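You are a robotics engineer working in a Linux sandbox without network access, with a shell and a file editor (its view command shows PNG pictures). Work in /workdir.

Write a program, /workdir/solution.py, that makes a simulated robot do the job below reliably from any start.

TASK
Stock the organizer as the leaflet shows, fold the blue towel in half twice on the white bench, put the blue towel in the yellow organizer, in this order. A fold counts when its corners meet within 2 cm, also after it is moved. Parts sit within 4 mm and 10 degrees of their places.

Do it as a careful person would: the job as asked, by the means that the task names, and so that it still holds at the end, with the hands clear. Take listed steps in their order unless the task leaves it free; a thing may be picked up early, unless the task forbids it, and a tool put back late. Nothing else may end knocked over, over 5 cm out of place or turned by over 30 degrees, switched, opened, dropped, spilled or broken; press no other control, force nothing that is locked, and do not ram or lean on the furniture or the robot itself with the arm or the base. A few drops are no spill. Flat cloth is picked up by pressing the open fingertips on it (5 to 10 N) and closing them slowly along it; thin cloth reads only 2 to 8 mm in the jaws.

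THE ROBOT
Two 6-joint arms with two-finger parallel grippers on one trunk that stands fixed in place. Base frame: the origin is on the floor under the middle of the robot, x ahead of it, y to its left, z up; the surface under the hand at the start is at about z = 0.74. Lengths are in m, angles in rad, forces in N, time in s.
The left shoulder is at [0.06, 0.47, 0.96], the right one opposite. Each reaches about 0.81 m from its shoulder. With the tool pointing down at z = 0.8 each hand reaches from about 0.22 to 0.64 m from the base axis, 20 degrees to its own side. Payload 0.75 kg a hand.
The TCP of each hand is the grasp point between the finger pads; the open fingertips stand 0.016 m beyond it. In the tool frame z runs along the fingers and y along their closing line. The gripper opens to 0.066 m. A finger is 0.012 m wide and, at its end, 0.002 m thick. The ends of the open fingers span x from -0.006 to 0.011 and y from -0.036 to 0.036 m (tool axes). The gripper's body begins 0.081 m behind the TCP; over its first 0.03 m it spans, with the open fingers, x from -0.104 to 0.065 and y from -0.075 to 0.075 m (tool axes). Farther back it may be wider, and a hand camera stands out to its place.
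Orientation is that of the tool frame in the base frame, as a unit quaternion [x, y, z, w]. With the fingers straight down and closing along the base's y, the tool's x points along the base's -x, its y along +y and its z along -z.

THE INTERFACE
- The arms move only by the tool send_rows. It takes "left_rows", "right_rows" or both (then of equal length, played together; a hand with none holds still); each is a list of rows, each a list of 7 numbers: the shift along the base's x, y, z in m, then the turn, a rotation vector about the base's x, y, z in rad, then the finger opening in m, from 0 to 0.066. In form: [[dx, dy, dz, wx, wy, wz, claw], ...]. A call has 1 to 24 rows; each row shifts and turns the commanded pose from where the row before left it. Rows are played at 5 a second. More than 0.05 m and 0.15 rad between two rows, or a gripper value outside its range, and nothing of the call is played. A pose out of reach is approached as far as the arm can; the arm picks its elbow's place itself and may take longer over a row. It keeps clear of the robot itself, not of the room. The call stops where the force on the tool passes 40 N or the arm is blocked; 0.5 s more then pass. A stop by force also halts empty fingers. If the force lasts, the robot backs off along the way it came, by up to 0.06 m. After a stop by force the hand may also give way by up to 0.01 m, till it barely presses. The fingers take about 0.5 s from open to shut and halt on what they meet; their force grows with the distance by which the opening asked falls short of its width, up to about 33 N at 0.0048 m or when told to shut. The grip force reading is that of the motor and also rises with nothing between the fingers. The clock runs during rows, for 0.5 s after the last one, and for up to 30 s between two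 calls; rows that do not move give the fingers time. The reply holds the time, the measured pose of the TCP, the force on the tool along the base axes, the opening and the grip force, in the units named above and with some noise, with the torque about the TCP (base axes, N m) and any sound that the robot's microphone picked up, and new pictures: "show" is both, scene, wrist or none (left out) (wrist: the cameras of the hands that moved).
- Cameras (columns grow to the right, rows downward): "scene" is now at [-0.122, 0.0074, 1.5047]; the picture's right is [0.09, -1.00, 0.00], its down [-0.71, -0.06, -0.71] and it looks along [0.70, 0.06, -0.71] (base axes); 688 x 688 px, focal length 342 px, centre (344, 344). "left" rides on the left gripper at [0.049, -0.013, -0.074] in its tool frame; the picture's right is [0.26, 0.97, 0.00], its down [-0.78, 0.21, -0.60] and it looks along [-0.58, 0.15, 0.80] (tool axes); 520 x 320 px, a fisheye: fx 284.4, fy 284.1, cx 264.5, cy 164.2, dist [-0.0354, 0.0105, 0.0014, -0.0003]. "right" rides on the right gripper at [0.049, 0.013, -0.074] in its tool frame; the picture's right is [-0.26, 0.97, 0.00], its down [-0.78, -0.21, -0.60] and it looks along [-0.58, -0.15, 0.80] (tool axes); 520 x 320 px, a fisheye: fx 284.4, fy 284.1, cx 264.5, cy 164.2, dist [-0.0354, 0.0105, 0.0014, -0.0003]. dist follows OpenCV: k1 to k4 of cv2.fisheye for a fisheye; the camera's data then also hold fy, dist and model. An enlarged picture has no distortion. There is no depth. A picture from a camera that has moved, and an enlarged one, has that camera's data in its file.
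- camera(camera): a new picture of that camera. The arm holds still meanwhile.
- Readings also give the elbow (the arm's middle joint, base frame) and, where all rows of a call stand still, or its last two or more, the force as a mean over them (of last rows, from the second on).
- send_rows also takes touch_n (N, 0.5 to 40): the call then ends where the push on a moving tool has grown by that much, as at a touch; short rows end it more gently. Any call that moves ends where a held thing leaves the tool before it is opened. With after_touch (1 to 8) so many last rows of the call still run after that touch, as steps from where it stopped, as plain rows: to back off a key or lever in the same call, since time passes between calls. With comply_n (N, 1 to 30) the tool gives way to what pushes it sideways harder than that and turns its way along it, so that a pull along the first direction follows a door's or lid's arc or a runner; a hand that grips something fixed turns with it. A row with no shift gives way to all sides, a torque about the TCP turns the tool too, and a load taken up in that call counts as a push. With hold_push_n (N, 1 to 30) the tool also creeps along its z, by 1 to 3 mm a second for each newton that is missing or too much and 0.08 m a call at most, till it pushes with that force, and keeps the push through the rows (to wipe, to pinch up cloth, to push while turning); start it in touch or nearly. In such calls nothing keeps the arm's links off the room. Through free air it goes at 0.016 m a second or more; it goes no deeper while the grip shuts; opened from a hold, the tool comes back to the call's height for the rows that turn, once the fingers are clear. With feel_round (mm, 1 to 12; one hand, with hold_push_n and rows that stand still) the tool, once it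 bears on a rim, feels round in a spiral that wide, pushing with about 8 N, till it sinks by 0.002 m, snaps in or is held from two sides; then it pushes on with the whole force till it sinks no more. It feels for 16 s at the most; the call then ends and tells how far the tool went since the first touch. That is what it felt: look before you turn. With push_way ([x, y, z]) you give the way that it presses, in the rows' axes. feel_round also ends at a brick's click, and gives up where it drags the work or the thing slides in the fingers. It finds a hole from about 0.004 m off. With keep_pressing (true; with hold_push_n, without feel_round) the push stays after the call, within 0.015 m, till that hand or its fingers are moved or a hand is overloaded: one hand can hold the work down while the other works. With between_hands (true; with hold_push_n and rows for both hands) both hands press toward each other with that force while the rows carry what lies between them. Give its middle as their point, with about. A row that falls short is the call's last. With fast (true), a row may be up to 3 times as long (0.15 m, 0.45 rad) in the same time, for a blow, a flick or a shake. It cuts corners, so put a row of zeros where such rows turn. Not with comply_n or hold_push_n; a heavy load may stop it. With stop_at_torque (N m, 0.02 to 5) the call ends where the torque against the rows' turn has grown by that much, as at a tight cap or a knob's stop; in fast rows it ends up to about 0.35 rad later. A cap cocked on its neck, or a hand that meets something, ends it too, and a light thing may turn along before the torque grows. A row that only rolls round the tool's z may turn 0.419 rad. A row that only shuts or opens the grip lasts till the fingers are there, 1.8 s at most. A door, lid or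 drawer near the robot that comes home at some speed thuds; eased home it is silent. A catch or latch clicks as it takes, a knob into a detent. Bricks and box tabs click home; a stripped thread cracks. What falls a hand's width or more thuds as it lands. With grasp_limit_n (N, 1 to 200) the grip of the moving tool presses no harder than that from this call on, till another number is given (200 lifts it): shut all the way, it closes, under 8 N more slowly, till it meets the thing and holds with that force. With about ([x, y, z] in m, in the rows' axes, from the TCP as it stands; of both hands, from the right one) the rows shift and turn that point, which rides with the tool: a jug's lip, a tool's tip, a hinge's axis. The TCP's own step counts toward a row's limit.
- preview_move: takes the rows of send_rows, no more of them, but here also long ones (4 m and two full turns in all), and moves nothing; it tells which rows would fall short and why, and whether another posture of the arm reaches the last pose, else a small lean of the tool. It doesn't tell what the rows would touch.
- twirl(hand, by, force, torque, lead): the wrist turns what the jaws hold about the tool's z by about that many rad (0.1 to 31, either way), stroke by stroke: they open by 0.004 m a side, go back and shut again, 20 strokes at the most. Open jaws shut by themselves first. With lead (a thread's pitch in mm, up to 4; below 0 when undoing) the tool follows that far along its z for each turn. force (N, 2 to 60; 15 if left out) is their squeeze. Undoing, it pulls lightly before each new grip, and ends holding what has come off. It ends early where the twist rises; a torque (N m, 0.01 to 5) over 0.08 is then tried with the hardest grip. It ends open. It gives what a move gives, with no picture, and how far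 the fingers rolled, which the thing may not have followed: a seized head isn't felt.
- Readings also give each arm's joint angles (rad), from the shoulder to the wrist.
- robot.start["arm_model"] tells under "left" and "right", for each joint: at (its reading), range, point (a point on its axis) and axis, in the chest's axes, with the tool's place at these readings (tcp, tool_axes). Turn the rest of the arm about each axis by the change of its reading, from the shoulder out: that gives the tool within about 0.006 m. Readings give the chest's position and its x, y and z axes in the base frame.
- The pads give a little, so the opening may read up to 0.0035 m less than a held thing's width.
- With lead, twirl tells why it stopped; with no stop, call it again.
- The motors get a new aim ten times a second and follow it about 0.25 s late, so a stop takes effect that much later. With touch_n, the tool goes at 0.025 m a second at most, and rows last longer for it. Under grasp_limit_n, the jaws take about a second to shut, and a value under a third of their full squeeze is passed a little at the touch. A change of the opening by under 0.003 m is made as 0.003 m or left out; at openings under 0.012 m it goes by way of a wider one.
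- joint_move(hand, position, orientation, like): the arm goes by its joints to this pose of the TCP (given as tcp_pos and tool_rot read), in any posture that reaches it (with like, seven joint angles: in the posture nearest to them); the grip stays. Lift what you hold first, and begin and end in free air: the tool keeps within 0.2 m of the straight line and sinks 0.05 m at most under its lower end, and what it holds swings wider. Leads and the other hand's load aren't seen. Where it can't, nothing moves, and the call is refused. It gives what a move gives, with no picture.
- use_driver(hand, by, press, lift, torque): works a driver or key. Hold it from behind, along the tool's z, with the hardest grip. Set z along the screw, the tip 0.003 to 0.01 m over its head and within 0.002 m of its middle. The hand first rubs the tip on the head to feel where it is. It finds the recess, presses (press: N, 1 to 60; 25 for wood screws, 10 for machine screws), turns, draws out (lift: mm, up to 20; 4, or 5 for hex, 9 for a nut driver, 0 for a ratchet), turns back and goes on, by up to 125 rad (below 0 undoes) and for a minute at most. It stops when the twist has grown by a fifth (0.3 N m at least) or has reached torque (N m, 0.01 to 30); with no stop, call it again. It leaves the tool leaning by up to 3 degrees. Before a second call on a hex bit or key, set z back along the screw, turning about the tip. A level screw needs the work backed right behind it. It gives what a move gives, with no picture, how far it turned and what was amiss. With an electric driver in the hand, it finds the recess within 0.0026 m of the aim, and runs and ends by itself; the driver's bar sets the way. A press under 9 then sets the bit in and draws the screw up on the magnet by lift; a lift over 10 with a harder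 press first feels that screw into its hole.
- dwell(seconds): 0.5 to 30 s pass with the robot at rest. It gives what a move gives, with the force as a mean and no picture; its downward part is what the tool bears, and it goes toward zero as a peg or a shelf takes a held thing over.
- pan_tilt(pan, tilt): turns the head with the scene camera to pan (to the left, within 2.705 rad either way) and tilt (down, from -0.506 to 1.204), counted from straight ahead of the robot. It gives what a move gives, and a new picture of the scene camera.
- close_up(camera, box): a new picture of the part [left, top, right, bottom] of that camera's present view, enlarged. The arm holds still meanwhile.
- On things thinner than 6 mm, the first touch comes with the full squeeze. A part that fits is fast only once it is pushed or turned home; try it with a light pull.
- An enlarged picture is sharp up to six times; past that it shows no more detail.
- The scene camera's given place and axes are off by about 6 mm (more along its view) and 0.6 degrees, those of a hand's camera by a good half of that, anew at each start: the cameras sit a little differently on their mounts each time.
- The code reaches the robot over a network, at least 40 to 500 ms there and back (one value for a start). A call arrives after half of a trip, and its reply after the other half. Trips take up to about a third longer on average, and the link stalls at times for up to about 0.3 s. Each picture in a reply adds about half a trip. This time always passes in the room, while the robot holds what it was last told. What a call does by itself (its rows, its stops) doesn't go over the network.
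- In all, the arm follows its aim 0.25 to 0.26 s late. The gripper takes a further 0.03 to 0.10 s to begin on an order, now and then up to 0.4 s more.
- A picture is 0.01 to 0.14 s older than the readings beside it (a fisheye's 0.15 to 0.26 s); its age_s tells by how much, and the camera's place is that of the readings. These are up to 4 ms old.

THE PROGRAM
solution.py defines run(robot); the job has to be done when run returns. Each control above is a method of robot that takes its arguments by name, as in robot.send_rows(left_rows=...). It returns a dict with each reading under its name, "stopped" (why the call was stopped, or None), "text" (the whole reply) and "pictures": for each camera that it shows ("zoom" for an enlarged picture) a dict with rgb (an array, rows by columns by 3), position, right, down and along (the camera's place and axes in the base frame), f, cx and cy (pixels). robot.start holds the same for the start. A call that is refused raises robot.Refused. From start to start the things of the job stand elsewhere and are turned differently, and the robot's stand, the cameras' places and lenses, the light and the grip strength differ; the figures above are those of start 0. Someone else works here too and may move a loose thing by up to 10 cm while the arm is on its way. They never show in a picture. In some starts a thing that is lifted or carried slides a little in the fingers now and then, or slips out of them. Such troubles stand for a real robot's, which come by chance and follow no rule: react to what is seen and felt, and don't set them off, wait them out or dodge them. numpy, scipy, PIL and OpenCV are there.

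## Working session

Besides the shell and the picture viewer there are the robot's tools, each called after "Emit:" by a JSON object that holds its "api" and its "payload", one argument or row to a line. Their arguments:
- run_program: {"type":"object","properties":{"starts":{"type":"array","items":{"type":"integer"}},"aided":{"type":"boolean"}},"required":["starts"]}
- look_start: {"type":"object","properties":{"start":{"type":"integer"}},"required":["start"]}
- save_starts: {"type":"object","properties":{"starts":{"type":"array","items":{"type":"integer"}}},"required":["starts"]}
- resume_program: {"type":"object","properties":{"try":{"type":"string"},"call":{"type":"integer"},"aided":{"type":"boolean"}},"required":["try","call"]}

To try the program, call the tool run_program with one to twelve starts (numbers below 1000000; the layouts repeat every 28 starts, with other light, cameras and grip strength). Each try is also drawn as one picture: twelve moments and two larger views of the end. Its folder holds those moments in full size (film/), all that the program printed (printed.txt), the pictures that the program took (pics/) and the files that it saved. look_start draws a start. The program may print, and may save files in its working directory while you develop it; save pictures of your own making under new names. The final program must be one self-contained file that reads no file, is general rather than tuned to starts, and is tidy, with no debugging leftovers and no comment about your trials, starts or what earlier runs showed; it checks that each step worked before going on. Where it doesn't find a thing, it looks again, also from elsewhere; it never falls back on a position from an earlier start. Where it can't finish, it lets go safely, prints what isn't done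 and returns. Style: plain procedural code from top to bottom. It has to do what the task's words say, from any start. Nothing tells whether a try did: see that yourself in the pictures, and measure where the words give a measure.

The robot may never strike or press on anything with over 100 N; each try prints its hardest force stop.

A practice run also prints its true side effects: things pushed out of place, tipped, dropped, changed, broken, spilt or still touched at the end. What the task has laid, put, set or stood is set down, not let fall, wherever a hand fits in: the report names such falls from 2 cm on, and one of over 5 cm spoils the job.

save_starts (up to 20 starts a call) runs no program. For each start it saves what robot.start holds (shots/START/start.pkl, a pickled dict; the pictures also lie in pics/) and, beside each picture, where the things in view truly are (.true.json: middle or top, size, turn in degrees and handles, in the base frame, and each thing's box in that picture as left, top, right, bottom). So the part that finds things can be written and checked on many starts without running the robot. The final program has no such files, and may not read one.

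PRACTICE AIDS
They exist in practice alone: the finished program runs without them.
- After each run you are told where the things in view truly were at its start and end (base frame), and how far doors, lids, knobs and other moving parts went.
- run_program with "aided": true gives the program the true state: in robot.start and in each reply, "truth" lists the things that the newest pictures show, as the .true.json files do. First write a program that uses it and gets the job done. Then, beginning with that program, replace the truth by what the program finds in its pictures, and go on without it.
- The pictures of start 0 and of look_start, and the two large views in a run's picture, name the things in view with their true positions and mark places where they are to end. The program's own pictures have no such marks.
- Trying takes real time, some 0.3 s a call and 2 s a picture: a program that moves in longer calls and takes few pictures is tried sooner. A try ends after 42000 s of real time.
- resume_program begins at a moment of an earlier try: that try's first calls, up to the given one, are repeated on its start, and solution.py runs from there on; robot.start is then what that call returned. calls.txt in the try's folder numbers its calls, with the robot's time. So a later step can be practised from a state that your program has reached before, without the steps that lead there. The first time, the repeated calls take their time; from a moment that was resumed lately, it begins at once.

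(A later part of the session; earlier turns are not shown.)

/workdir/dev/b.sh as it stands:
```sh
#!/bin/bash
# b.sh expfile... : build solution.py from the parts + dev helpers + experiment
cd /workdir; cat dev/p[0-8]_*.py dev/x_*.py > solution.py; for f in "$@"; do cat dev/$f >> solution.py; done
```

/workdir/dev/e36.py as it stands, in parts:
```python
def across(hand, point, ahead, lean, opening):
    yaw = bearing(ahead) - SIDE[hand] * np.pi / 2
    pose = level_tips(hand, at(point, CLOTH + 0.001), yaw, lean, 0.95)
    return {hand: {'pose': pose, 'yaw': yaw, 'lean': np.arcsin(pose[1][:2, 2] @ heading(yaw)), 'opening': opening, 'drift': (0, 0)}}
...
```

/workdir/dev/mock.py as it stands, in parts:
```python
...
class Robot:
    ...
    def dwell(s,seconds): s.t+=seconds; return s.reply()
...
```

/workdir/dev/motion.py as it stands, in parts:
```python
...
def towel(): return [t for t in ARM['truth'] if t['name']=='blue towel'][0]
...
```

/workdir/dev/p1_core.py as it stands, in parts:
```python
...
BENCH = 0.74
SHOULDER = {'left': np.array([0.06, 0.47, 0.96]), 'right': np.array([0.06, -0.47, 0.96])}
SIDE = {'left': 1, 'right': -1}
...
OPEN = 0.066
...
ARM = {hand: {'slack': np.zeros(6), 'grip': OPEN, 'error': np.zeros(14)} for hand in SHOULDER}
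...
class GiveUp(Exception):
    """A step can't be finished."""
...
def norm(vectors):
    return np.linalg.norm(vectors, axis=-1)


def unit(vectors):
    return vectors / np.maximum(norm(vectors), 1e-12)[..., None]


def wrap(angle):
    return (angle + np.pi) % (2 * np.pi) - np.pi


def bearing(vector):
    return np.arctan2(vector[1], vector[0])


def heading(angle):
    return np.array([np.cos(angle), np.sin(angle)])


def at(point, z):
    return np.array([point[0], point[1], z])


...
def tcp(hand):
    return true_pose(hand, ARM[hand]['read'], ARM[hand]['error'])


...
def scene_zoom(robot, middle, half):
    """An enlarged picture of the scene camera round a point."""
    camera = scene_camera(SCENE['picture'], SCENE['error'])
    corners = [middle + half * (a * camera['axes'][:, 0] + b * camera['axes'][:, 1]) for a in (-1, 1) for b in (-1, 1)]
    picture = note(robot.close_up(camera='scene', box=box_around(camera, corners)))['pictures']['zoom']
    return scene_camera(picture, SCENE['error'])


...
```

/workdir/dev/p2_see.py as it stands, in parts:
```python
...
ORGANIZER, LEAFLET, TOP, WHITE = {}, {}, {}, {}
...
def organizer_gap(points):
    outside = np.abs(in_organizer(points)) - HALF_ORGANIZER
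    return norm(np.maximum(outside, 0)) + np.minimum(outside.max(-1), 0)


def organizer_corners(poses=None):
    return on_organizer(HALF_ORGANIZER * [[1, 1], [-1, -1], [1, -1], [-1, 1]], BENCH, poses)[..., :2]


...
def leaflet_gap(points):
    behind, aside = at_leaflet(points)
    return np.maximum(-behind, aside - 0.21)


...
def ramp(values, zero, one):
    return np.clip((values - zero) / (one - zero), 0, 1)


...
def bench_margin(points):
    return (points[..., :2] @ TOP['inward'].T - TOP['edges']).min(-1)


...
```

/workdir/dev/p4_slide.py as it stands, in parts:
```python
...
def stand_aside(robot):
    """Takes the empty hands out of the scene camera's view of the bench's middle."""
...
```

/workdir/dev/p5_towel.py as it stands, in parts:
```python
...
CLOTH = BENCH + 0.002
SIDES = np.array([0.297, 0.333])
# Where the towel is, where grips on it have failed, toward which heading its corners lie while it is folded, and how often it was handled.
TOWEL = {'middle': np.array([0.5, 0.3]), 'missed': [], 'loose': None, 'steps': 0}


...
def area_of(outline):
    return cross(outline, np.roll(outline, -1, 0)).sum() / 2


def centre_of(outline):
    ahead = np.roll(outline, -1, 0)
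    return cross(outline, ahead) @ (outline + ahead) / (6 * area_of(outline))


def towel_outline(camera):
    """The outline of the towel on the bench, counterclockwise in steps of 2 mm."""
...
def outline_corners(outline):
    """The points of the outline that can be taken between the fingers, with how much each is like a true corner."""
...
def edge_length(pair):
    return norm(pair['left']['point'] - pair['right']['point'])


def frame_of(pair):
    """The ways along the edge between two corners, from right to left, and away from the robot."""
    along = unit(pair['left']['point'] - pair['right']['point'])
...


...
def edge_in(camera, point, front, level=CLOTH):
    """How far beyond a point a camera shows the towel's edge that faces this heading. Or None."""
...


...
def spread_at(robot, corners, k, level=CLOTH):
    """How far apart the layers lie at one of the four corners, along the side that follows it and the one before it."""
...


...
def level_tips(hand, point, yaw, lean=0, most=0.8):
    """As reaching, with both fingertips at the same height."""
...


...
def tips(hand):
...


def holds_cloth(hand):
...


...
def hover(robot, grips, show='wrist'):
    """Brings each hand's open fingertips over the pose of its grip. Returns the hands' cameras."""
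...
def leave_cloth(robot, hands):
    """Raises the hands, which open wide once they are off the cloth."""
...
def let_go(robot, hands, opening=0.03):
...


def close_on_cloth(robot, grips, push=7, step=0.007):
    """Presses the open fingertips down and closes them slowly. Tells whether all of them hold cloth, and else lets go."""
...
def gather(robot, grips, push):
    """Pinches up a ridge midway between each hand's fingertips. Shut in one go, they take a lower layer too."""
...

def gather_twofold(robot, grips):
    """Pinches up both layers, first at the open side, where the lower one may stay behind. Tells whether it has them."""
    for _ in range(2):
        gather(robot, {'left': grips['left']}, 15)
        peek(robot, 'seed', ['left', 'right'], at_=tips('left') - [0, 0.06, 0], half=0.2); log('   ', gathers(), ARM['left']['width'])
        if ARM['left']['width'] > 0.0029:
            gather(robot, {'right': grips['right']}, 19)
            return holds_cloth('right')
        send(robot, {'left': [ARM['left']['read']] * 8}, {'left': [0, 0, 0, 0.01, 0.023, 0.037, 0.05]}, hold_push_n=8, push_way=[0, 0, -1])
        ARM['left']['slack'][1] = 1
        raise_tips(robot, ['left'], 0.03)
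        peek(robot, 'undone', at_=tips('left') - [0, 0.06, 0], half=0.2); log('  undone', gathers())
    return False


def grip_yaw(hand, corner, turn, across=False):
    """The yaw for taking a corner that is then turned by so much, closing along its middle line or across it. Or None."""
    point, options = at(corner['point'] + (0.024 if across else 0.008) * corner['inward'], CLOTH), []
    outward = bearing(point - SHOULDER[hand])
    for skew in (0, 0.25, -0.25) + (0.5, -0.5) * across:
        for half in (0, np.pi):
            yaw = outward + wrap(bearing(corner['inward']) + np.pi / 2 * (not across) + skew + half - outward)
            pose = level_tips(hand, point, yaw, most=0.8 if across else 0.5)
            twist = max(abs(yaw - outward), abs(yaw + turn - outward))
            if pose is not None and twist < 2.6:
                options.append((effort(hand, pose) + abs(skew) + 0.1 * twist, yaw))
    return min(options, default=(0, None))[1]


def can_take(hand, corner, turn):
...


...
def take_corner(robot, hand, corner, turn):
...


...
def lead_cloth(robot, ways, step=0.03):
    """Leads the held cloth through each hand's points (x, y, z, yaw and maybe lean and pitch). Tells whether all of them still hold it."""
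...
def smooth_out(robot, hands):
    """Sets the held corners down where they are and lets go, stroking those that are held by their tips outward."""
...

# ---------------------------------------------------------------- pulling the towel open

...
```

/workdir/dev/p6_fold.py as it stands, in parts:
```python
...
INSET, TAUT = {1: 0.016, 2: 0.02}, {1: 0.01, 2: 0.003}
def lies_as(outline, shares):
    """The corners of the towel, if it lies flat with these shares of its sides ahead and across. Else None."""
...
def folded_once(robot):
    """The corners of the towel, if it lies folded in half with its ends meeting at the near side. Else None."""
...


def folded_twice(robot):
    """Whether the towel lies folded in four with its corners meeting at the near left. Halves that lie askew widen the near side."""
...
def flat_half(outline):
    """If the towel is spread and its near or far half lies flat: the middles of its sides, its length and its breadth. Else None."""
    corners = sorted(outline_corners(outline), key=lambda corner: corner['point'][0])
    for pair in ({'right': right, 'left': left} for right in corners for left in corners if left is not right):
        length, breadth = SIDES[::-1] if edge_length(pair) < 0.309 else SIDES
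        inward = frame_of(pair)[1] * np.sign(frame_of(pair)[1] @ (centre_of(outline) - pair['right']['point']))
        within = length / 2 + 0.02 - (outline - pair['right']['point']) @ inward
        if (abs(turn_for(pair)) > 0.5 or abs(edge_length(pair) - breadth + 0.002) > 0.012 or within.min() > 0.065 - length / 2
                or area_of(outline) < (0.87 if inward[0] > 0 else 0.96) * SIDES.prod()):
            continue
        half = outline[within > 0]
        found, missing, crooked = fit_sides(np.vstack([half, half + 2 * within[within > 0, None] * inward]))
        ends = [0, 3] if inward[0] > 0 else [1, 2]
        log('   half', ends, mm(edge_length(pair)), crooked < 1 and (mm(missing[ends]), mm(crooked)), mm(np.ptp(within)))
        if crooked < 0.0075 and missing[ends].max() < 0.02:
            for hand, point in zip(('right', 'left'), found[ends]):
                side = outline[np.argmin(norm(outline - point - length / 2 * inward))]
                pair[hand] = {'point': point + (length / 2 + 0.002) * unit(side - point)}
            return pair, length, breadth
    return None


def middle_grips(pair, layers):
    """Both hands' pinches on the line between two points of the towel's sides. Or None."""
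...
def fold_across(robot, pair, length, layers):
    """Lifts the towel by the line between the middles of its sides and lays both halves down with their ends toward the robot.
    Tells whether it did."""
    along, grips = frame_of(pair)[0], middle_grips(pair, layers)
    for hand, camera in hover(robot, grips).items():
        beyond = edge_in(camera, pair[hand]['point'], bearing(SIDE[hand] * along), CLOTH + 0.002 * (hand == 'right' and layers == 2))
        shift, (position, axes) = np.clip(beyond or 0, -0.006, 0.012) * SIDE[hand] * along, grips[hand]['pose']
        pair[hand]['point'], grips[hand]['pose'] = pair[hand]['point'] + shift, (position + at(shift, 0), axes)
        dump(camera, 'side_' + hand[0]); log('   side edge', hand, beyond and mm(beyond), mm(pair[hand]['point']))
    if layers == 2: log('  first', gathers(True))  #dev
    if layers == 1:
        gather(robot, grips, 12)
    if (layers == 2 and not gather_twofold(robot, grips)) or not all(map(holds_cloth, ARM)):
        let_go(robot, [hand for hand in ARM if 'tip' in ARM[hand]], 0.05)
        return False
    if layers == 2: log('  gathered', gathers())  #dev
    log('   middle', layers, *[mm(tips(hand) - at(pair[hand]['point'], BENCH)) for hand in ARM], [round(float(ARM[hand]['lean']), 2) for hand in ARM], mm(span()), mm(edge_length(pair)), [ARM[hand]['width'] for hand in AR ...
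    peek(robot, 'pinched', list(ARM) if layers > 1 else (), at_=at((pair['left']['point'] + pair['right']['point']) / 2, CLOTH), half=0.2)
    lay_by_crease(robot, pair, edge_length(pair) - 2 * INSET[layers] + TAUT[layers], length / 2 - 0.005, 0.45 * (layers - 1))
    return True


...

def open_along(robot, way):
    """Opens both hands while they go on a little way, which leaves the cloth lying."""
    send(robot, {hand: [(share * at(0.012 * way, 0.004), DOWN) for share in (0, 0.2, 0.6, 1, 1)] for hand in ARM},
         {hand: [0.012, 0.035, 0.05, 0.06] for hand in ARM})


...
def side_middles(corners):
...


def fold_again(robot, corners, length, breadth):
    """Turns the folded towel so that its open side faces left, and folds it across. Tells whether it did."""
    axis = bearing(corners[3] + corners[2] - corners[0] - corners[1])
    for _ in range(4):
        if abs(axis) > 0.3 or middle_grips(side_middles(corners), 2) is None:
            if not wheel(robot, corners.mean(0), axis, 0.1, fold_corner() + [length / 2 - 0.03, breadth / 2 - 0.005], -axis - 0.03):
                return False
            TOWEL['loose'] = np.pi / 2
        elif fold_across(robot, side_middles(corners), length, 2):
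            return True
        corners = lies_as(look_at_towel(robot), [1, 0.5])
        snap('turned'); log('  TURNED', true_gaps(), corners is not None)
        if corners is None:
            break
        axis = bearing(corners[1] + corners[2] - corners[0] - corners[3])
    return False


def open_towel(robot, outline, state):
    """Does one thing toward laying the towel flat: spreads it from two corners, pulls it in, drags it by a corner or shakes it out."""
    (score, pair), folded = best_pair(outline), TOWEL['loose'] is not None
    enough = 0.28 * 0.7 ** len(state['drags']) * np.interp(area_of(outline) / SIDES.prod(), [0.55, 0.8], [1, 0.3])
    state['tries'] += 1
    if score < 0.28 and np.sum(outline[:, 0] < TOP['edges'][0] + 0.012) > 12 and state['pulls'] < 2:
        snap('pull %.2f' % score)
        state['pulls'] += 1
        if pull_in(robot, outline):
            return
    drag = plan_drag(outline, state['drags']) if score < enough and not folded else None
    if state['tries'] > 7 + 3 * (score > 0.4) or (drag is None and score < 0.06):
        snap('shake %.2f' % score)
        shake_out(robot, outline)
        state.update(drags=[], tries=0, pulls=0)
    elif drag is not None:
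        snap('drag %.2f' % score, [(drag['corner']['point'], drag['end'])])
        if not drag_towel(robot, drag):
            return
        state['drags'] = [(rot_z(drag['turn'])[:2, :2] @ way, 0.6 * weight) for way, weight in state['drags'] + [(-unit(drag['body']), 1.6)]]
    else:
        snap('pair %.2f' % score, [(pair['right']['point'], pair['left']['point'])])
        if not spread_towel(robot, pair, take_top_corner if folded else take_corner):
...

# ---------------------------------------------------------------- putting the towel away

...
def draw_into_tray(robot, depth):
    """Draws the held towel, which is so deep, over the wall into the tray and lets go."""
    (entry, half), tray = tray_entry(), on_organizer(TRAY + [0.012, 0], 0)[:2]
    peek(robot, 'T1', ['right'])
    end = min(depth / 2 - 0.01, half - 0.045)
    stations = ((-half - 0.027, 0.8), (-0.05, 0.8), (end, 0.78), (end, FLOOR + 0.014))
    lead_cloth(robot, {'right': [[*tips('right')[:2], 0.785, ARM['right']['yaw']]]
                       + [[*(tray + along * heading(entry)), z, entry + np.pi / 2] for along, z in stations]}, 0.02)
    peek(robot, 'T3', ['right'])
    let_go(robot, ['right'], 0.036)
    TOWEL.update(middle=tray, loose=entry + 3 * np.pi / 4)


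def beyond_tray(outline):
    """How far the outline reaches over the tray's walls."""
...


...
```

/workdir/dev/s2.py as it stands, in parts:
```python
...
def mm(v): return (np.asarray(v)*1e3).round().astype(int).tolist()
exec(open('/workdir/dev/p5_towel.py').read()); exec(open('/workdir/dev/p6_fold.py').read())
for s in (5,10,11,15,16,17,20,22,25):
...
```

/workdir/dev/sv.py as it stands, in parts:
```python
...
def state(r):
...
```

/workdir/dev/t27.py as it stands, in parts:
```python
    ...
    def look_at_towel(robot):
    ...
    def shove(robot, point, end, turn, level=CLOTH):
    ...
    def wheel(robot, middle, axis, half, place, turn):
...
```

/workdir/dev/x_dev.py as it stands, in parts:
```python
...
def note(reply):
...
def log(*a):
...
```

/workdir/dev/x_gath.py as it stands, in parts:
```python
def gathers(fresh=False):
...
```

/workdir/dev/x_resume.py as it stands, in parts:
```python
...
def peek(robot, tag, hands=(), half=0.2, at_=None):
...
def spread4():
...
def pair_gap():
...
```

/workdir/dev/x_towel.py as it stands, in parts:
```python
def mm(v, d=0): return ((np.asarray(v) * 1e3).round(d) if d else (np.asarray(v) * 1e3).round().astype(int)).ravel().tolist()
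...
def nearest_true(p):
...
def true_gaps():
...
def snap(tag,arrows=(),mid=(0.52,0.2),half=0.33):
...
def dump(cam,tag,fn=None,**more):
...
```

View /workdir/view/a.png

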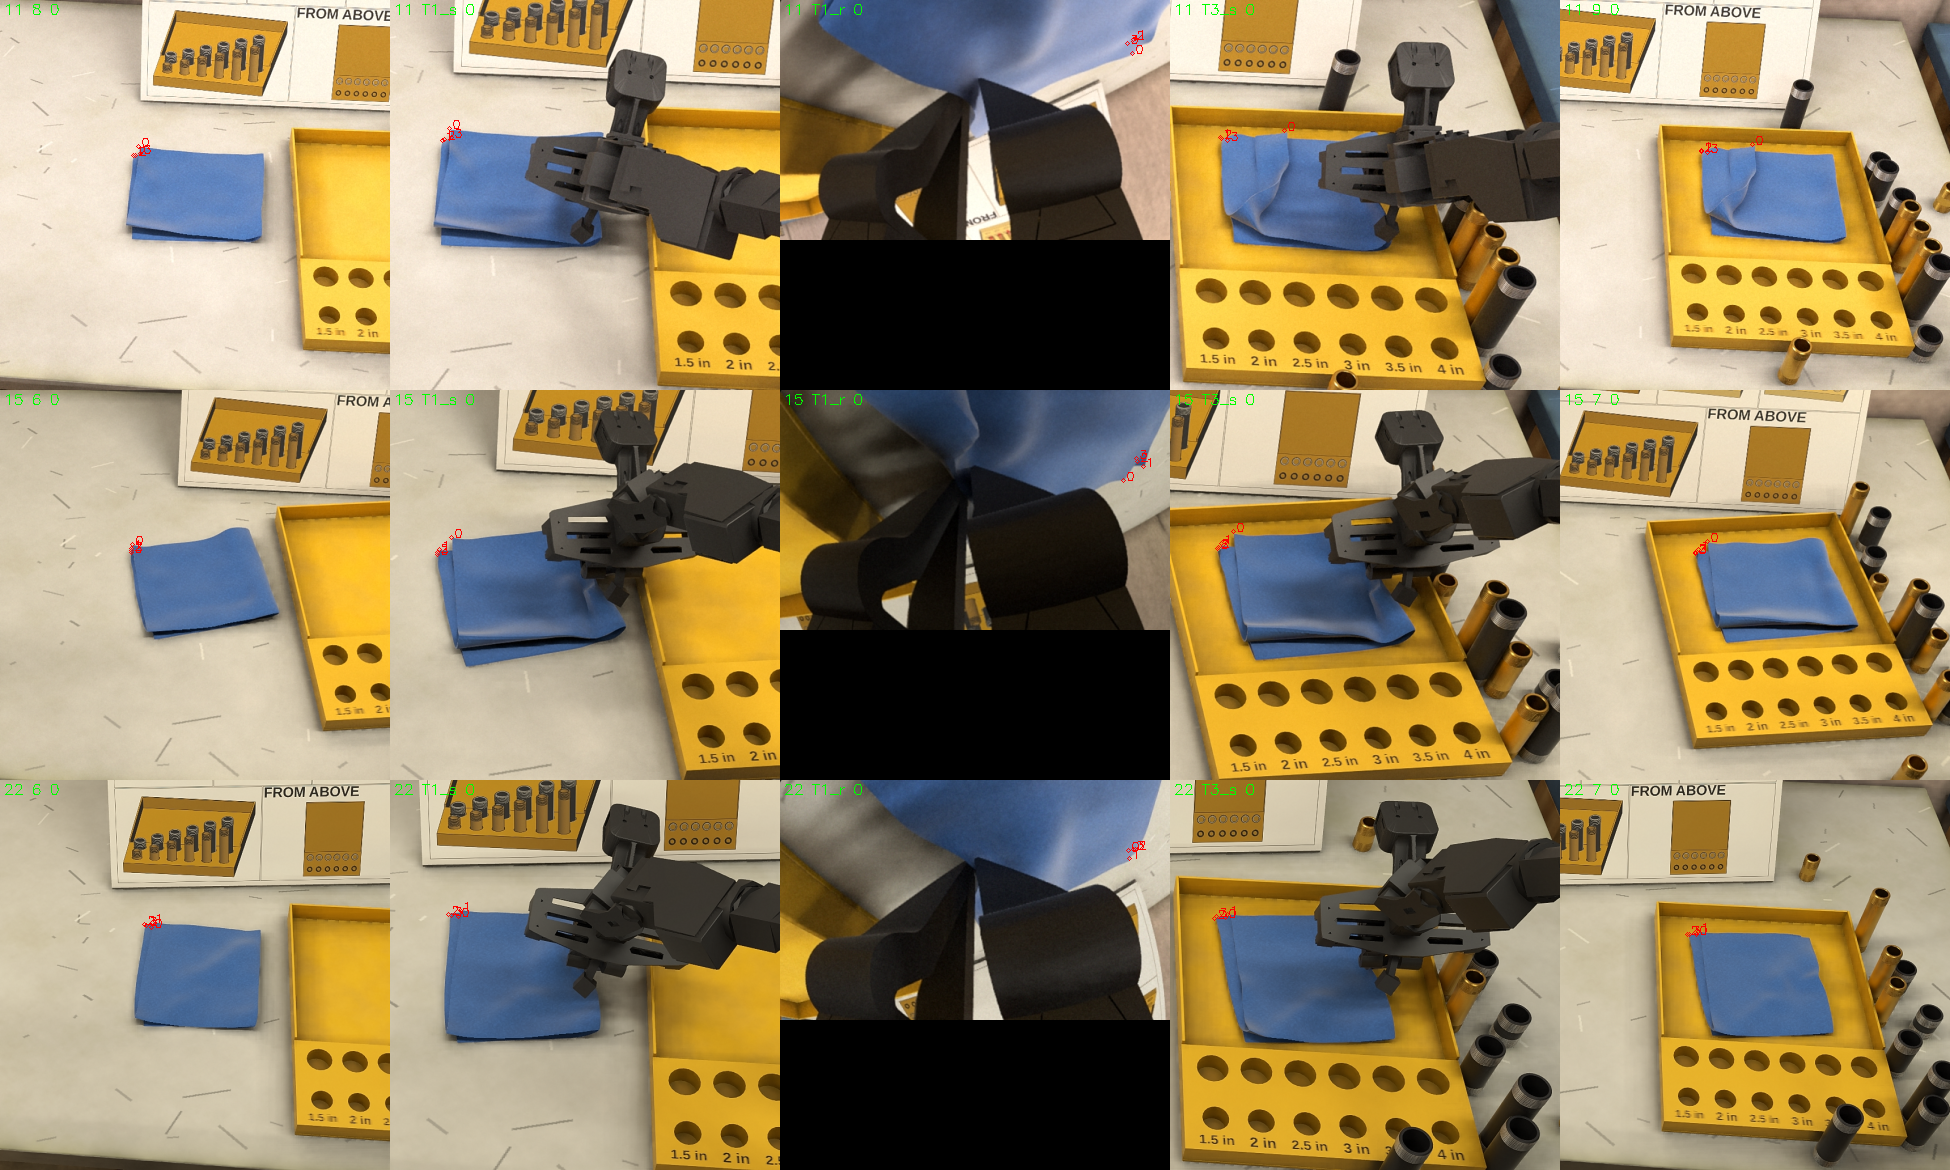

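```bash
cd /workdir; cp dev/p5_towel.py dev/old_p5_117.py; cp dev/p6_fold.py dev/old_p6_117.py; python3 - <<'E'
s=open('/workdir/dev/p5_towel.py').read()
i=s.index('# ---------------------------------------------------------------- pulling the towel open')
s=s[:i]+'''# ---------------------------------------------------------------- spreading the towel

def room_at(points):
    """How far points are inside the free part of the bench."""
    return np.min([bench_margin(points), organizer_gap(points), leaflet_gap(points)], axis=0)


def worth_trying(outline):
    """The outline's corners other than the ends of a fold, those counting less where a grip has failed."""
    return [dict(corner, quality=corner['quality'] * 0.2 ** sum(norm(corner['point'] - point) < 0.03 for point in TOWEL['missed']))
            for corner in outline_corners(outline) if TOWEL['loose'] is None or corner['inward'] @ heading(TOWEL['loose']) < -0.4]


def turn_for(pair):
    return wrap(np.pi / 2 - bearing(pair['left']['point'] - pair['right']['point']))


def best_pair(outline):
    """The two corners, one for each hand, that most likely are the ends of one edge. Returns that likelihood too."""
    corners, best = worth_trying(outline), (0, None)
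    for pair in ({'right': right, 'left': left} for right in corners for left in corners if left is not right):
        edge, turn = bearing(pair['left']['point'] - pair['right']['point']), turn_for(pair)
        angles = np.array([wrap(edge - bearing(pair['right']['inward'])), wrap(bearing(pair['left']['inward']) - edge - np.pi)])
        square = np.exp(-np.sum(((angles * np.sign(angles.sum()) - np.pi / 4) / 0.55) ** 2))
        score = (np.sqrt(pair['left']['quality'] * pair['right']['quality']) * (0.25 + 0.75 * square) * (1 - 0.1 * abs(turn))
                 * ramp(edge_length(pair), 0.18, 0.27) * ramp(edge_length(pair), 0.36, 0.34)
                 * np.prod([ramp(norm(pair[hand]['point'] - SHOULDER[hand][:2]), 0.95, 0.58) for hand in ARM]))
        if score > best[0] and abs(turn) < 1.9 and all(can_take(hand, pair[hand], turn) for hand in ARM):
            best = (score, pair)
    return best


def corner_again(robot, corner):
    """The corner as it lies now that the towel may have been shifted."""
    outline = towel_outline(scene_zoom(robot, at(corner['point'], CLOTH), 0.25))
    alike = [other for other in (outline_corners(outline) if outline is not None else [])
             if other['inward'] @ corner['inward'] > 0.7 and norm(other['point'] - corner['point']) < 0.07]
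    return min(alike, key=lambda other: norm(other['point'] - corner['point']), default=corner)


def take_anywhere(robot, outline, take):
    """Takes the towel with one hand, by its best corner if one can be reached."""
    corners = sorted(worth_trying(outline), key=lambda corner: -corner['quality'])
    for hand in ARM:
        for corner in corners:
            if corner['quality'] > 0.1 and can_take(hand, corner, 0):
                return take(robot, hand, corner, 0)
    inside = outline[::10] + 0.03 * unit(centre_of(outline) - outline[::10])
    for hand in ARM:
        for point in inside[np.argsort(-room_at(inside))]:
            yaw = bearing(point - SHOULDER[hand][:2])
            pose = level_tips(hand, at(point, CLOTH + 0.003), yaw)
            if (pose is not None and (room_at(point) > 0.02 or beyond_tray(point) < -0.04)
                    and all(norm(point - missed) > 0.03 for missed in TOWEL['missed'])):
                grips = {hand: {'pose': pose, 'yaw': yaw, 'opening': OPEN, 'drift': (0, 0)}}
                hover(robot, grips)
                TOWEL['missed'].append(point)
                return close_on_cloth(robot, grips, step=0.013)
    if not TOWEL['missed']:
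        raise GiveUp('the towel lies out of reach')
    TOWEL['missed'].clear()


def take_end(robot, hand, way, turn):
    """Takes the corner of the towel that lies farthest along a way, while the other hand holds on."""
    outline = look_at_towel(robot)
    corners = [corner for corner in outline_corners(outline) if corner['point'] @ way > (outline @ way).max() - 0.04 and can_take(hand, corner, turn)]
    corner = max(corners, key=lambda corner: corner['point'] @ way + 0.05 * corner['quality'], default=None)
    snap('end', corner and [(corner['point'] + 0.05 * np.array(way), corner['point'])] or [])
    return corner is not None and take_corner(robot, hand, corner, turn)


def fold_corner():
    """Where the towel's near right corner is to lie for folding."""
    x = max(TOP['edges'][0] + 0.04, 0.3)
    return np.array([x, max(organizer_corners()[:, 1].max() + 0.04, np.interp(x, [0.3, 0.4], [0.01, -0.04]))])


def hang_out(robot, hand):
    """Lifts the towel by one hand till it hangs free, which leaves a true corner lowest, and lays that end out toward the other hand.
    Tells whether the hand still holds it."""
    start, yaw = tips(hand), wrap(ARM[hand]['yaw'])
    x, y = fold_corner() + [0.08, 0.08 - 0.03 * SIDE[hand]]
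    end = -0.5 * SIDE[hand] + np.clip(yaw + 0.5 * SIDE[hand], -1.2, 1.2)
    ARM[hand].update(yaw=yaw, lean=0, pitch=0)
    stand_aside(robot)
    lead_cloth(robot, {hand: [[*start[:2], max(start[2], BENCH + 0.12), yaw], [max(start[0], x), max(start[1], y - 0.1), BENCH + 0.35, end],
                              [x, y, BENCH + 0.46, end]]}, 0.04)
    robot.dwell(seconds=1)
    TOWEL['middle'] = np.array([x + 0.05, y + 0.1 * SIDE[hand]])
    return lead_cloth(robot, {hand: [[x, y + SIDE[hand] * out, BENCH + z, end] for out, z in ((0.045, 0.39), (0.17, 0.24), (0.2, 0.2))]})


def span():
    return norm(tips('left') - tips('right'))


def lead_edge(robot, stations, width, y, step=0.03):
    """Carries the edge held by both hands through stations (x, z over the bench), square to the robot, so wide and about y."""
    edge = tips('left') - tips('right')
    start = np.r_[(tips('left') + tips('right')) / 2, norm(edge[:2]), wrap(bearing(edge) - np.pi / 2)]
    goals = np.array([[x, y, BENCH + z, width, 0] for x, z in stations])
    states = np.vstack([np.linspace(start, goals[0], 7)[1:], goals[1:]])
    return lead_cloth(robot, {hand: [[*(state[:2] + SIDE[hand] * state[3] / 2 * heading(state[4] + np.pi / 2)), state[2],
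                                      ARM[hand]['yaw'] + state[4] - start[4]] for state in states] for hand in ARM}, step)


def hang_taut(robot):
    """Lifts the towel by both hands and parts them till it holds them back. Tells whether they still hold it."""
    def part(step):
        before = span()
        lead_cloth(robot, {'left': [[*(tips('left') + [0, step, 0]), ARM['left']['yaw']]]}, 0.008)
        return span() - before

    (near, right), width = fold_corner(), np.clip(span() - 0.01, 0.2, 0.29)
    level = max(BENCH + 0.08, *(tips(hand)[2] for hand in ARM))
    if (lead_cloth(robot, {hand: [[*tips(hand)[:2], level, ARM[hand]['yaw']]] for hand in ARM})
            and lead_edge(robot, [(near, 0.33)], width, right + 0.012 + width / 2, 0.04)):
        while span() < 0.38 and part(0.015) > 0.009:
            pass
        part(-0.008)
    log('   taut', mm(span()), [ARM[hand]['width'] for hand in ARM], *[nearest_true(tips(hand)) for hand in ARM])
    return all(map(holds_cloth, ARM))


def near_edge(y):
    return (TOP['edges'][0] - TOP['inward'][0, 1] * y) / TOP['inward'][0, 0]


def lay_over_edge(robot, hang, width, y, beyond, pitch=0):
    """Lowers the end of what hangs so long from the hands in front of the bench, if there is a gap, and draws it onto the bench
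    till the hands are so far beyond its edge. So it comes to lie smooth, with nothing tucked under. With the left fingers
    pitched back, the layers between them bend less and stay even. Tells whether both hands still hold it."""
    edge = max(near_edge(y), 0.25)
    x, rest = (max(edge - 0.055, 0.215), hang - 0.06) if near_edge(y) > 0.228 else (0.24, hang + 0.01)
    end = min(edge + beyond, 0.045 + np.sqrt(0.73 ** 2 - (y - width / 2 + 0.47) ** 2))
    lead_edge(robot, [(x + 0.04, max(hang + 0.005, rest)), (x - 0.005, max(hang + 0.005, rest))], width, y)
    if pitch:
        lead_cloth(robot, {'left': [[*tips('left'), ARM['left']['yaw'], ARM['left']['lean'], pitch]]})
    note(robot.dwell(seconds=0.6))
    lead_edge(robot, [(x, rest)], width, y, 0.02)
    TOWEL['middle'] = np.array([end - hang / 2, y])
    return lead_edge(robot, [(edge + 0.25 * rest, 0.82 * rest), (min(edge + 0.68 * rest, end - 0.06), 0.45 * rest + 0.01),
                             (min(edge + rest, end - 0.04), 0.035), (end - 0.025, 0.016), (end, 0.01)], width, y, 0.025)


def holders(robot):
    """The hands that hold the towel. One that has lost it opens and rises."""
    for hand in ARM:
        if 'tip' in ARM[hand] and not holds_cloth(hand):
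            let_go(robot, [hand])
    return list(filter(holds_cloth, ARM))


def spread_towel(robot):
    """Goes from any hold on the towel to the two corners of one edge, and lays it out with them far from the robot.
    Held by one point, its lowest corner is the opposite one; held by both of these, its lowest corner shares an edge with each."""
    opposite = False
    for _ in range(6):
        hands = holders(robot)
        if hands:
            TOWEL.update(loose=None, missed=[])
        if len(hands) == 1:
            other = 'right' if hands == ['left'] else 'left'
            opposite = hang_out(robot, hands[0]) and take_end(robot, other, (0, SIDE[other]), 0)
        elif hands and hang_taut(robot):
            width, y = span(), fold_corner()[1] + 0.012 + span() / 2
            length = SIDES[int(width < 0.302)]
            if opposite or width > 0.33:
                opposite = False
                if lay_over_edge(robot, 0.25, width, y, 0.29):
                    smooth_out(robot, ['left'])
                    take_end(robot, 'left', (-1, 0), -0.8)
            elif lay_over_edge(robot, length - 0.01, width, y, length + 0.012):
                for hand in ARM:
                    ARM[hand]['inner'] = abs(ARM[hand]['inner']) * np.sign(heading(ARM[hand]['yaw'] + np.pi / 2) @ [-1, -SIDE[hand]])
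                return smooth_out(robot, list(ARM))
    hands = holders(robot)
    if hands:
        lead_cloth(robot, {hand: [[*(fold_corner() + [0.16, 0.2 + 0.14 * SIDE[hand]]), BENCH + 0.02, ARM[hand]['yaw']]] for hand in hands})
        smooth_out(robot, hands)


def pull_in(robot, outline):
    """Draws a towel that hangs over the bench's near edge farther onto it. Tells whether there was room."""
    middle, way = centre_of(outline), min(room_at(outline[outline[:, 0] > outline[:, 0].mean()] + [0.07, 0]).min() + 0.06, 0.07)
    point = middle + [0.25 * np.ptp(outline[:, 0]), 0]
    return way > 0.02 and any(shove(robot, place, place + [way, 0], 0) for place in (point, middle))
'''
s=s.replace('''# Where the towel is, where grips on it have failed, toward which heading its corners lie while it is folded, and how often it was handled.
TOWEL = {'middle': np.array([0.5, 0.3]), 'missed': [], 'loose': None, 'steps': 0}''','''# Where the towel is, where grips on it have failed, toward which heading its corners lie while it is folded,
# and how often it was handled: in all, and by pulls and by pairs of corners since these last helped.
TOWEL = {'middle': np.array([0.5, 0.3]), 'missed': [], 'loose': None, 'steps': 0, 'pulls': 0, 'pairs': 0}''')
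open('/workdir/dev/p5_towel.py','w').write(s)

s=open('/workdir/dev/p5_towel.py').read()
a=s.index('def gather_twofold'); b=s.index('def grip_yaw')
s=s[:a]+'''def gather_twofold(robot, grips, end, way):
    """Pinches up both layers, first at the open side. There the lower one may stay behind, and with it the end
    that lies at this point and faces this way. Tells whether the hands have both layers."""
    gather(robot, {'left': grips['left']}, 19)
    camera = scene_zoom(robot, at(end, CLOTH), 0.08)
    moved = edge_in(camera, end - 0.008 * way, bearing(way))
    log('   seed', gathers(), ARM['left']['width'], moved and mm(moved - 0.008))
    if not holds_cloth('left') or (moved or 0) > -0.0015:
        return False
    gather(robot, {'right': grips['right']}, 19)
    return holds_cloth('right')


'''+s[b:]
s=s.replace("if not holds_cloth('left') or (moved or 0) > -0.0015:","if not holds_cloth('left') or (moved is not None and moved > -0.0015):")
open('/workdir/dev/p5_towel.py','w').write(s)

s=open('/workdir/dev/p6_fold.py').read()
s=s.replace('''within.min() > 0.065 - length / 2
                or area_of(outline) < (0.87 if inward[0] > 0 else 0.96) * SIDES.prod()):''','''within.min() > 0.1 - length / 2
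                or area_of(outline) < (0.78 if inward[0] > 0 else 0.96) * SIDES.prod()):''')
s=s.replace("along, grips = frame_of(pair)[0], middle_grips(pair, layers)","(along, ahead), grips = frame_of(pair), middle_grips(pair, layers)")
s=s.replace("""    if (layers == 2 and not gather_twofold(robot, grips)) or not all(map(holds_cloth, ARM)):""","""    end = pair['left']['point'] - 0.03 * along - length / 2 * ahead
    if (layers == 2 and not gather_twofold(robot, grips, end, -ahead)) or not all(map(holds_cloth, ARM)):""")
s=s.replace("""        dump(camera, 'side_' + hand[0]); log('   side edge', hand, beyond and mm(beyond), mm(pair[hand]['point']))\n""","")
a=s.index("    peek(robot, 'pinched'"); b=s.index('def open_along')
s=s[:a]+'''    if layers == 2: peek(robot, 'pinched', at_=at((pair['left']['point'] + pair['right']['point']) / 2, CLOTH), half=0.2)  #dev
    lay_by_crease(robot, pair, length / 2 - 0.005, layers)
    return True


def lay_by_crease(robot, pair, hang, layers):
    """Lifts the towel, which the hands hold on the crease between two points, and lays it down with its ends toward the robot,
    once more if its corners don't meet."""
    along, right, breadth = frame_of(pair)[0], fold_corner()[1], edge_length(pair)
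    width = breadth - 2 * INSET[layers] + TAUT[layers]
    for _ in range(3):
        ends = {hand: tips(hand)[:2] + SIDE[hand] * along * (width - span()) / 2 for hand in ARM}
        if not (lead_cloth(robot, {hand: [[*ends[hand], BENCH + z, bearing(-SIDE[hand] * along)] for z in (0.04, hang + 0.015)] for hand in ARM}, 0.025)
                and lay_over_edge(robot, hang, width, right + breadth / 2, hang + 0.03, 0.45 * (layers - 1))):
            return spread_towel(robot)
        along, corners = np.array([0, 1]), TOWEL['middle'] + np.array([[-1, -1], [1, -1], [1, 1], [-1, 1]]) * [hang / 2 + 0.005, breadth / 2]
        apart = max(norm(spread_at(robot, corners, k)) for k in (3, 0)[:3 - layers])
        log('LAID', layers, mm(apart), spread4() if layers == 2 else mm(pair_gap()), true_gaps(), mm(span()), mm(width))
        if layers == 2: peek(robot, 'landed', at_=at(TOWEL['middle'], CLOTH), half=0.17)  #dev
        if apart < 0.013:
            break
    open_along(robot, np.array([1, 0]))
    leave_cloth(robot, list(ARM))
    TOWEL['loose'] = np.pi if layers == 1 else 3 * np.pi / 4


'''+s[b:]
a=s.index('def fold_again'); b=s.index('# ---------------------------------------------------------------- putting the towel away')
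s=s[:a]+'''def fold_again(robot, corners, length, breadth):
    """Turns the folded towel so that its open side faces left, and folds it across. Tells whether it did."""
    axis = bearing(corners[3] + corners[2] - corners[0] - corners[1])
    for _ in range(4):
        if abs(axis) < 0.3 and middle_grips(side_middles(corners), 2) is not None:
            return fold_across(robot, side_middles(corners), length, 2)
        if not wheel(robot, corners.mean(0), axis, 0.1, fold_corner() + [length / 2 - 0.03, breadth / 2 - 0.005], -axis - 0.03):
            break
        corners, TOWEL['loose'] = lies_as(look_at_towel(robot), [1, 0.5]), np.pi / 2
        snap('turned'); log('  TURNED', true_gaps(), corners is not None)
        if corners is None:
            break
        axis = bearing(corners[1] + corners[2] - corners[0] - corners[3])
    return False


def open_towel(robot, outline):
    """Pulls a spread towel onto the bench if it hangs over the edge. Else spreads it, from two corners or from one point."""
    (score, pair), share = best_pair(outline), area_of(outline) / SIDES.prod()
    if share > 0.6 and np.sum(outline[:, 0] < TOP['edges'][0] + 0.012) > 12 and TOWEL['pulls'] < 2:
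        snap('pull %.2f' % score)
        TOWEL['pulls'] += 1
        if pull_in(robot, outline):
            return
    take, enough = (take_corner, np.interp(share, [0.55, 0.8], [0.35, 0.15])) if TOWEL['loose'] is None else (take_top_corner, 0.2)
    if score > enough and TOWEL['pairs'] < 3:
        snap('pair %.2f' % score, [(pair['right']['point'], pair['left']['point'])])
        TOWEL.update(pulls=0, pairs=TOWEL['pairs'] + 1)
        if take(robot, 'right', pair['right'], turn_for(pair)):
            take(robot, 'left', corner_again(robot, pair['left']), turn_for(pair))
    else:
        snap('hang %.2f' % score)
        TOWEL.update(pulls=0, pairs=0)
        take_anywhere(robot, outline, take)
    spread_towel(robot)


def fold_towel(robot):
    """Opens the towel and folds it twice, till the folds come out right. Tells whether they did."""
    failed = 0
    while TOWEL['steps'] < 70:
        TOWEL['steps'] += 1
        outline = look_at_towel(robot)
        log('LOOK', 'area %.2f' % (area_of(outline) / SIDES.prod()))
        flat = flat_half(outline)
        if flat is None or middle_grips(flat[0], 1) is None or failed > 1:
            failed = 0
            open_towel(robot, outline)
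            continue
        snap('fold')
        if not fold_across(robot, *flat[:2], 1):
            failed += 1
            continue
        half, TOWEL['pairs'] = folded_once(robot), 0
        snap('F1'); log('FOLD1', true_gaps(), half is not None)
        if half is not None and fold_again(robot, half, flat[2], flat[1] / 2):
            good = folded_twice(robot)
            snap('F2'); log('FOLD2', spread4(), true_gaps(), good)
            if good:
                return True
    return False


'''+s[b:]
s=s.replace("for along, z in stations]}, 0.02)","for along, z in stations]}, 0.012)")
open('/workdir/dev/p6_fold.py','w').write(s)
E
cat dev/mock.py | head -80; cat dev/t27.py
```

```text
# mock.py start : dry-runs solution.py with a kinematic robot and stored pictures (catches python errors / row limits)
import sys,os,pickle,json,runpy,copy,glob,numpy as np,cv2
from scipy.spatial.transform import Rotation as Rot
s=int(sys.argv[1]); S=pickle.load(open(f'/workdir/shots/{s}/start.pkl','rb'))
S['truth']=json.load(open(f'/workdir/shots/{s}/pics/000_scene.true.json'))['things']+[{'name':'yellow organizer','top':[0.5,0,0.744],'yaw':-90}]
class Refused(Exception): pass
class Robot:
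    Refused=Refused
    def __init__(s):
        s.start=S; s.t=0; s.n=0; s.pics=0
        s.P={h:[np.array(S[h+'_tcp_pos']),Rot.from_quat(S[h+'_tool_rot']),0.066] for h in('left','right')}
    def reply(s,show=()):
        s.n+=1
        if s.n>3000: raise SystemExit('too many calls')
        r={k:v for k,v in S.items() if k!='pictures'}; r.update(time=s.t,stopped=None,text='',pictures={})
        for h,(p,R,g) in s.P.items(): r.update({h+'_tcp_pos':list(p),h+'_tool_rot':list(R.as_quat()),h+'_grip_width':max(g,float(os.environ.get('W',0.002)))})
        for c in show:
            P=dict(S['pictures'][c]); s.pics+=1
            if c!='scene':
                M=s.P[c][1]*Rot.from_quat(S[c+'_tool_rot']).inv()
                P['position']=s.P[c][0]+M.apply(np.array(P['position'])-S[c+'_tcp_pos'])
                for k in('right','down','along'): P[k]=M.apply(np.array(P[k]))
            r['pictures'][c]=P
        return r
    def send_rows(s,left_rows=None,right_rows=None,show=None,fast=False,**kw):
        bad=set(kw)-{'touch_n','hold_push_n','feel_round','grasp_limit_n','comply_n','push_way','after_touch','about','keep_pressing'}; assert not bad,bad
        json.dumps([left_rows,right_rows,kw]); hs=[]
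        for h,rows in(('left',left_rows),('right',right_rows)):
            if rows is None: continue
            assert 1<=len(rows)<=24; hs.append(h); k=3 if fast else 1
            for r in rows:
                assert np.linalg.norm(r[:3])<=0.05*k and np.linalg.norm(r[3:6])<=0.15*k and 0<=r[6]<=0.066,r
                s.P[h]=[s.P[h][0]+r[:3],Rot.from_rotvec(r[3:6])*s.P[h][1],r[6]]
            n=len(rows)
        s.t+=0.2*n+0.8
        return s.reply({None:[],'none':[],'wrist':hs,'scene':['scene'],'both':hs+['scene']}[show])
    def pan_tilt(s,pan,tilt): return s.reply(['scene'])
    def camera(s,camera): return s.reply([camera])
    def preview_move(s,**k): return {"text":"ok"}
    def dwell(s,seconds): s.t+=seconds; return s.reply()
    def close_up(s,camera,box):
        P=s.reply([camera])['pictures'][camera]; l,t,r,b=box; assert r>l>=0 and b>t>=0,box
        N=688 if camera=='scene' else 520; k=N/max(r-l,b-t)
        P['rgb']=cv2.resize(P['rgb'][t:b,l:r],None,fx=k,fy=k,interpolation=cv2.INTER_CUBIC); P.update(f=P['f']*k,cx=(P['cx']-l)*k,cy=(P['cy']-t)*k); P.pop('dist',None); P.pop('fy',None)
        return {'pictures':{'zoom':P},'stopped':None,'text':'','truth':S['truth']}
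d=f'/tmp/mock/999_start{s}'; os.system(f'rm -rf {d}; mkdir -p {d}'); os.chdir(d)
R=Robot(); runpy.run_path('/workdir/solution.py')['run'](R); print('mock ok: calls',R.n,'sim s',round(R.t),'pics',R.pics)

def rect(x0, y0, x1, y1, turn=0):
    P = np.array([(x0, y0), (x1, y0), (x1, y1), (x0, y1)]); P = P.mean(0) + (P - P.mean(0)) @ rot_z(turn)[:2, :2].T
    return np.vstack([np.linspace(a, b, int(norm(a - b) / 0.002), endpoint=False) for a, b in zip(P, np.roll(P, -1, 0))])
def run(robot):
    global look_at_towel, corner_in, shove, wheel, edge_in
    resumed(robot, '066_start0/top00.pkl'); D = pickle.load(open('/workdir/runs/066_start0/top00.pkl', 'rb'))
    for h in ARM: ARM[h]['camera'] = mounted(hand_view(robot, h), tcp(h))
    E = float(os.environ['E']); TOP['edges'] = TOP['edges'].copy(); TOP['edges'][0] = E; LEAFLET['pose'] = LEAFLET['pose'] + [max(E - 0.255, 0), 0, 0]
    for n in NIPPLES: n.update(state='seated', middle=seat_of(n), axis=UP)
    TOP['towel'] = False; TOP['heights'] = widened(height_map(), 0.012); global pair_gap; pair_gap = lambda: 0; PAR.update(open1=0.05,open2=0.058,push1=13,push2=20)
    b, l = np.roll(SIDES, int(os.environ['S'])); x, y = fold_corner(); S = {'now': rect(x, y, x + l, y + b)}
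    def look_at_towel(robot):
        stand_aside(robot); TOWEL['camera'] = D['cam']; return S['now']
    _shove, _wheel = shove, wheel
    def shove(robot, point, end, turn, level=CLOTH):
        ok = _shove(robot, point, end, turn, level)
        if ok: S['now'] = end + (S['now'] - point) @ rot_z(turn)[:2, :2].T
        return ok
    def wheel(robot, middle, axis, half, place, turn):
        ok = _wheel(robot, middle, axis, half, place, turn); log('WHEEL', ok)
        if ok: S['now'] = place + (S['now'] - middle) @ rot_z(turn)[:2, :2].T
        return ok
    def after(name, now):
        f = globals()[name]
        def g(*a, **k): log('==', name); r = f(*a, **k); S['now'] = now(); return r
        globals()[name] = g
    _fa = fold_across; global_ = globals()
    def fa(robot, pair, length, layers):
        log('== fold', layers); r = _fa(robot, pair, length, layers); m = TOWEL['middle']; w = edge_length(pair)
        S['now'] = rect(m[0] - length / 4, m[1] - w / 2, m[0] + length / 4, m[1] + w / 2); return r
    global_['fold_across'] = fa
    after('draw_into_tray', lambda: rect(0.48, -0.31, 0.65, -0.16))
    corner_in = lambda cam, corner, w=0: corner['point'] + 0.002
    edge_in = lambda *a: 0.002
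    _sa = spread_at; global_['spread_at'] = lambda *a: np.minimum(_sa(*a), 0.002)
    for take in (take_corner, take_top_corner):
        log('== spread', spread_towel(robot, best_pair(S['now'])[1], take), mm(tcp('right')[0])); look_at_towel(robot)
    log('FOLDED', fold_towel(robot)); log('PUT', put_towel_in(robot)); log('STILL', folded_in_tray(robot)); log('UNDO'); open_towel(robot, S['now'], {'drags': [], 'tries': 0, 'pulls': 0, 'way': 1})
_fo = follow
def follow(robot, paths, grip=None, **o):
    if len(paths) == 2:
        n = max(map(len, paths.values())); P = [p + p[-1:] * (n - len(p)) for p in (paths['left'], paths['right'])]; g = list(map(hands_gap, *P))
        if min(g) < 0.022: log('      PATHGAP', mm(min(g)), mm(paths['left'][-1][0]), mm(paths['right'][-1][0]))
    return _fo(robot, paths, grip, **o)
```

```bash
cd /workdir; python3 - <<'E'
s=open('/workdir/dev/t27.py').read()
s=s.replace('''    for take in (take_corner, take_top_corner):
        log('== spread', spread_towel(robot, best_pair(S['now'])[1], take), mm(tcp('right')[0])); look_at_towel(robot)
''','''    keep = S['now']
    def poly(P): P = np.array(P); return np.vstack([np.linspace(a, b, int(norm(a - b) / 0.002), endpoint=False) for a, b in zip(P, np.roll(P, -1, 0))])
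    _te = take_end
    def te(robot, hand, way, turn):
        p = tips('left' if hand == 'right' else 'right')[:2]; s = SIDE[hand]
        S['now'] = poly([(p[0], p[1]), (p[0], p[1] + 0.42), (p[0] - 0.22, p[1] + 0.2)] if way[0] else [p + (0, 0.21 * s), p + (-0.07 * s, 0.12 * s), p, p + (0.07 * s, 0.12 * s)])
        r = _te(robot, hand, way, turn); log('== end', hand, r, mm(tips('left') if 'tip' in ARM['left'] else 0), mm(tips('right') if 'tip' in ARM['right'] else 0)); return r
    global_['take_end'] = te
    log('== pair'); open_towel(robot, keep); look_at_towel(robot); TOWEL['pairs'] = 3
    log('== hang'); open_towel(robot, keep); look_at_towel(robot); S['now'] = keep
''').replace("open_towel(robot, S['now'], {'drags': [], 'tries': 0, 'pulls': 0, 'way': 1})","open_towel(robot, S['now'])")
open('/workdir/dev/t27.py','w').write(s)
E
dev/b.sh t27.py; for E in 0.245 0.205 0.35; do E=$E S=0 W=0.004 python3 dev/mock.py 0; grep -E "==|REACH|GAP|taut|LAID|FOLDED|UNDO|TOP" /tmp/mock/999_start0/log.txt | cut -c1-110; done
```

```text
2 == pair
2 == pair
2 == pairTraceback (most recent call last):
  File "/workdir/dev/mock.py", line 47, in <module>
    R=Robot(); runpy.run_path('/workdir/solution.py')['run'](R); print('mock ok: calls',R.n,'sim s',round(R.t),'pics',R.pics)
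               ~~~~~~~~~~~~~~~~~~~~~~~~~~~~~~~~~~~~~~~~~~~~~^^^
  File "/workdir/solution.py", line 2819, in run
    log('== pair'); open_towel(robot, keep); look_at_towel(robot); TOWEL['pairs'] = 3
                    ~~~~~~~~~~^^^^^^^^^^^^^
  File "/workdir/solution.py", line 2476, in open_towel
    snap('pair %.2f' % score, [(pair['right']['point'], pair['left']['point'])])
    ~~~~^^^^^^^^^^^^^^^^^^^^^^^^^^^^^^^^^^^^^^^^^^^^^^^^^^^^^^^^^^^^^^^^^^^^^^^^
  File "/workdir/solution.py", line 2760, in snap
    cam=TOWEL['camera']; g=level_grid(mid,half,0.001,0.743); im=sample(cam,g)[::-1,::-1,::-1].copy()
        ~~~~~^^^^^^^^^^
KeyError: 'camera'
Traceback (most recent call last):
  File "/workdir/dev/mock.py", line 47, in <module>
    R=Robot(); runpy.run_path('/workdir/solution.py')['run'](R); print('mock ok: calls',R.n,'sim s',round(R.t),'pics',R.pics)
               ~~~~~~~~~~~~~~~~~~~~~~~~~~~~~~~~~~~~~~~~~~~~~^^^
  File "/workdir/solution.py", line 2819, in run
    log('== pair'); open_towel(robot, keep); look_at_towel(robot); TOWEL['pairs'] = 3
                    ~~~~~~~~~~^^^^^^^^^^^^^
  File "/workdir/solution.py", line 2476, in open_towel
    snap('pair %.2f' % score, [(pair['right']['point'], pair['left']['point'])])
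    ~~~~^^^^^^^^^^^^^^^^^^^^^^^^^^^^^^^^^^^^^^^^^^^^^^^^^^^^^^^^^^^^^^^^^^^^^^^^
  File "/workdir/solution.py", line 2760, in snap
    cam=TOWEL['camera']; g=level_grid(mid,half,0.001,0.743); im=sample(cam,g)[::-1,::-1,::-1].copy()
        ~~~~~^^^^^^^^^^
KeyError: 'camera'
Traceback (most recent call last):
  File "/workdir/dev/mock.py", line 47, in <module>
    R=Robot(); runpy.run_path('/workdir/solution.py')['run'](R); print('mock ok: calls',R.n,'sim s',round(R.t),'pics',R.pics)
               ~~~~~~~~~~~~~~~~~~~~~~~~~~~~~~~~~~~~~~~~~~~~~^^^
  File "/workdir/solution.py", line 2819, in run
    log('== pair'); open_towel(robot, keep); look_at_towel(robot); TOWEL['pairs'] = 3
                    ~~~~~~~~~~^^^^^^^^^^^^^
  File "/workdir/solution.py", line 2476, in open_towel
    snap('pair %.2f' % score, [(pair['right']['point'], pair['left']['point'])])
    ~~~~^^^^^^^^^^^^^^^^^^^^^^^^^^^^^^^^^^^^^^^^^^^^^^^^^^^^^^^^^^^^^^^^^^^^^^^^
  File "/workdir/solution.py", line 2760, in snap
    cam=TOWEL['camera']; g=level_grid(mid,half,0.001,0.743); im=sample(cam,g)[::-1,::-1,::-1].copy()
        ~~~~~^^^^^^^^^^
KeyError: 'camera'
```

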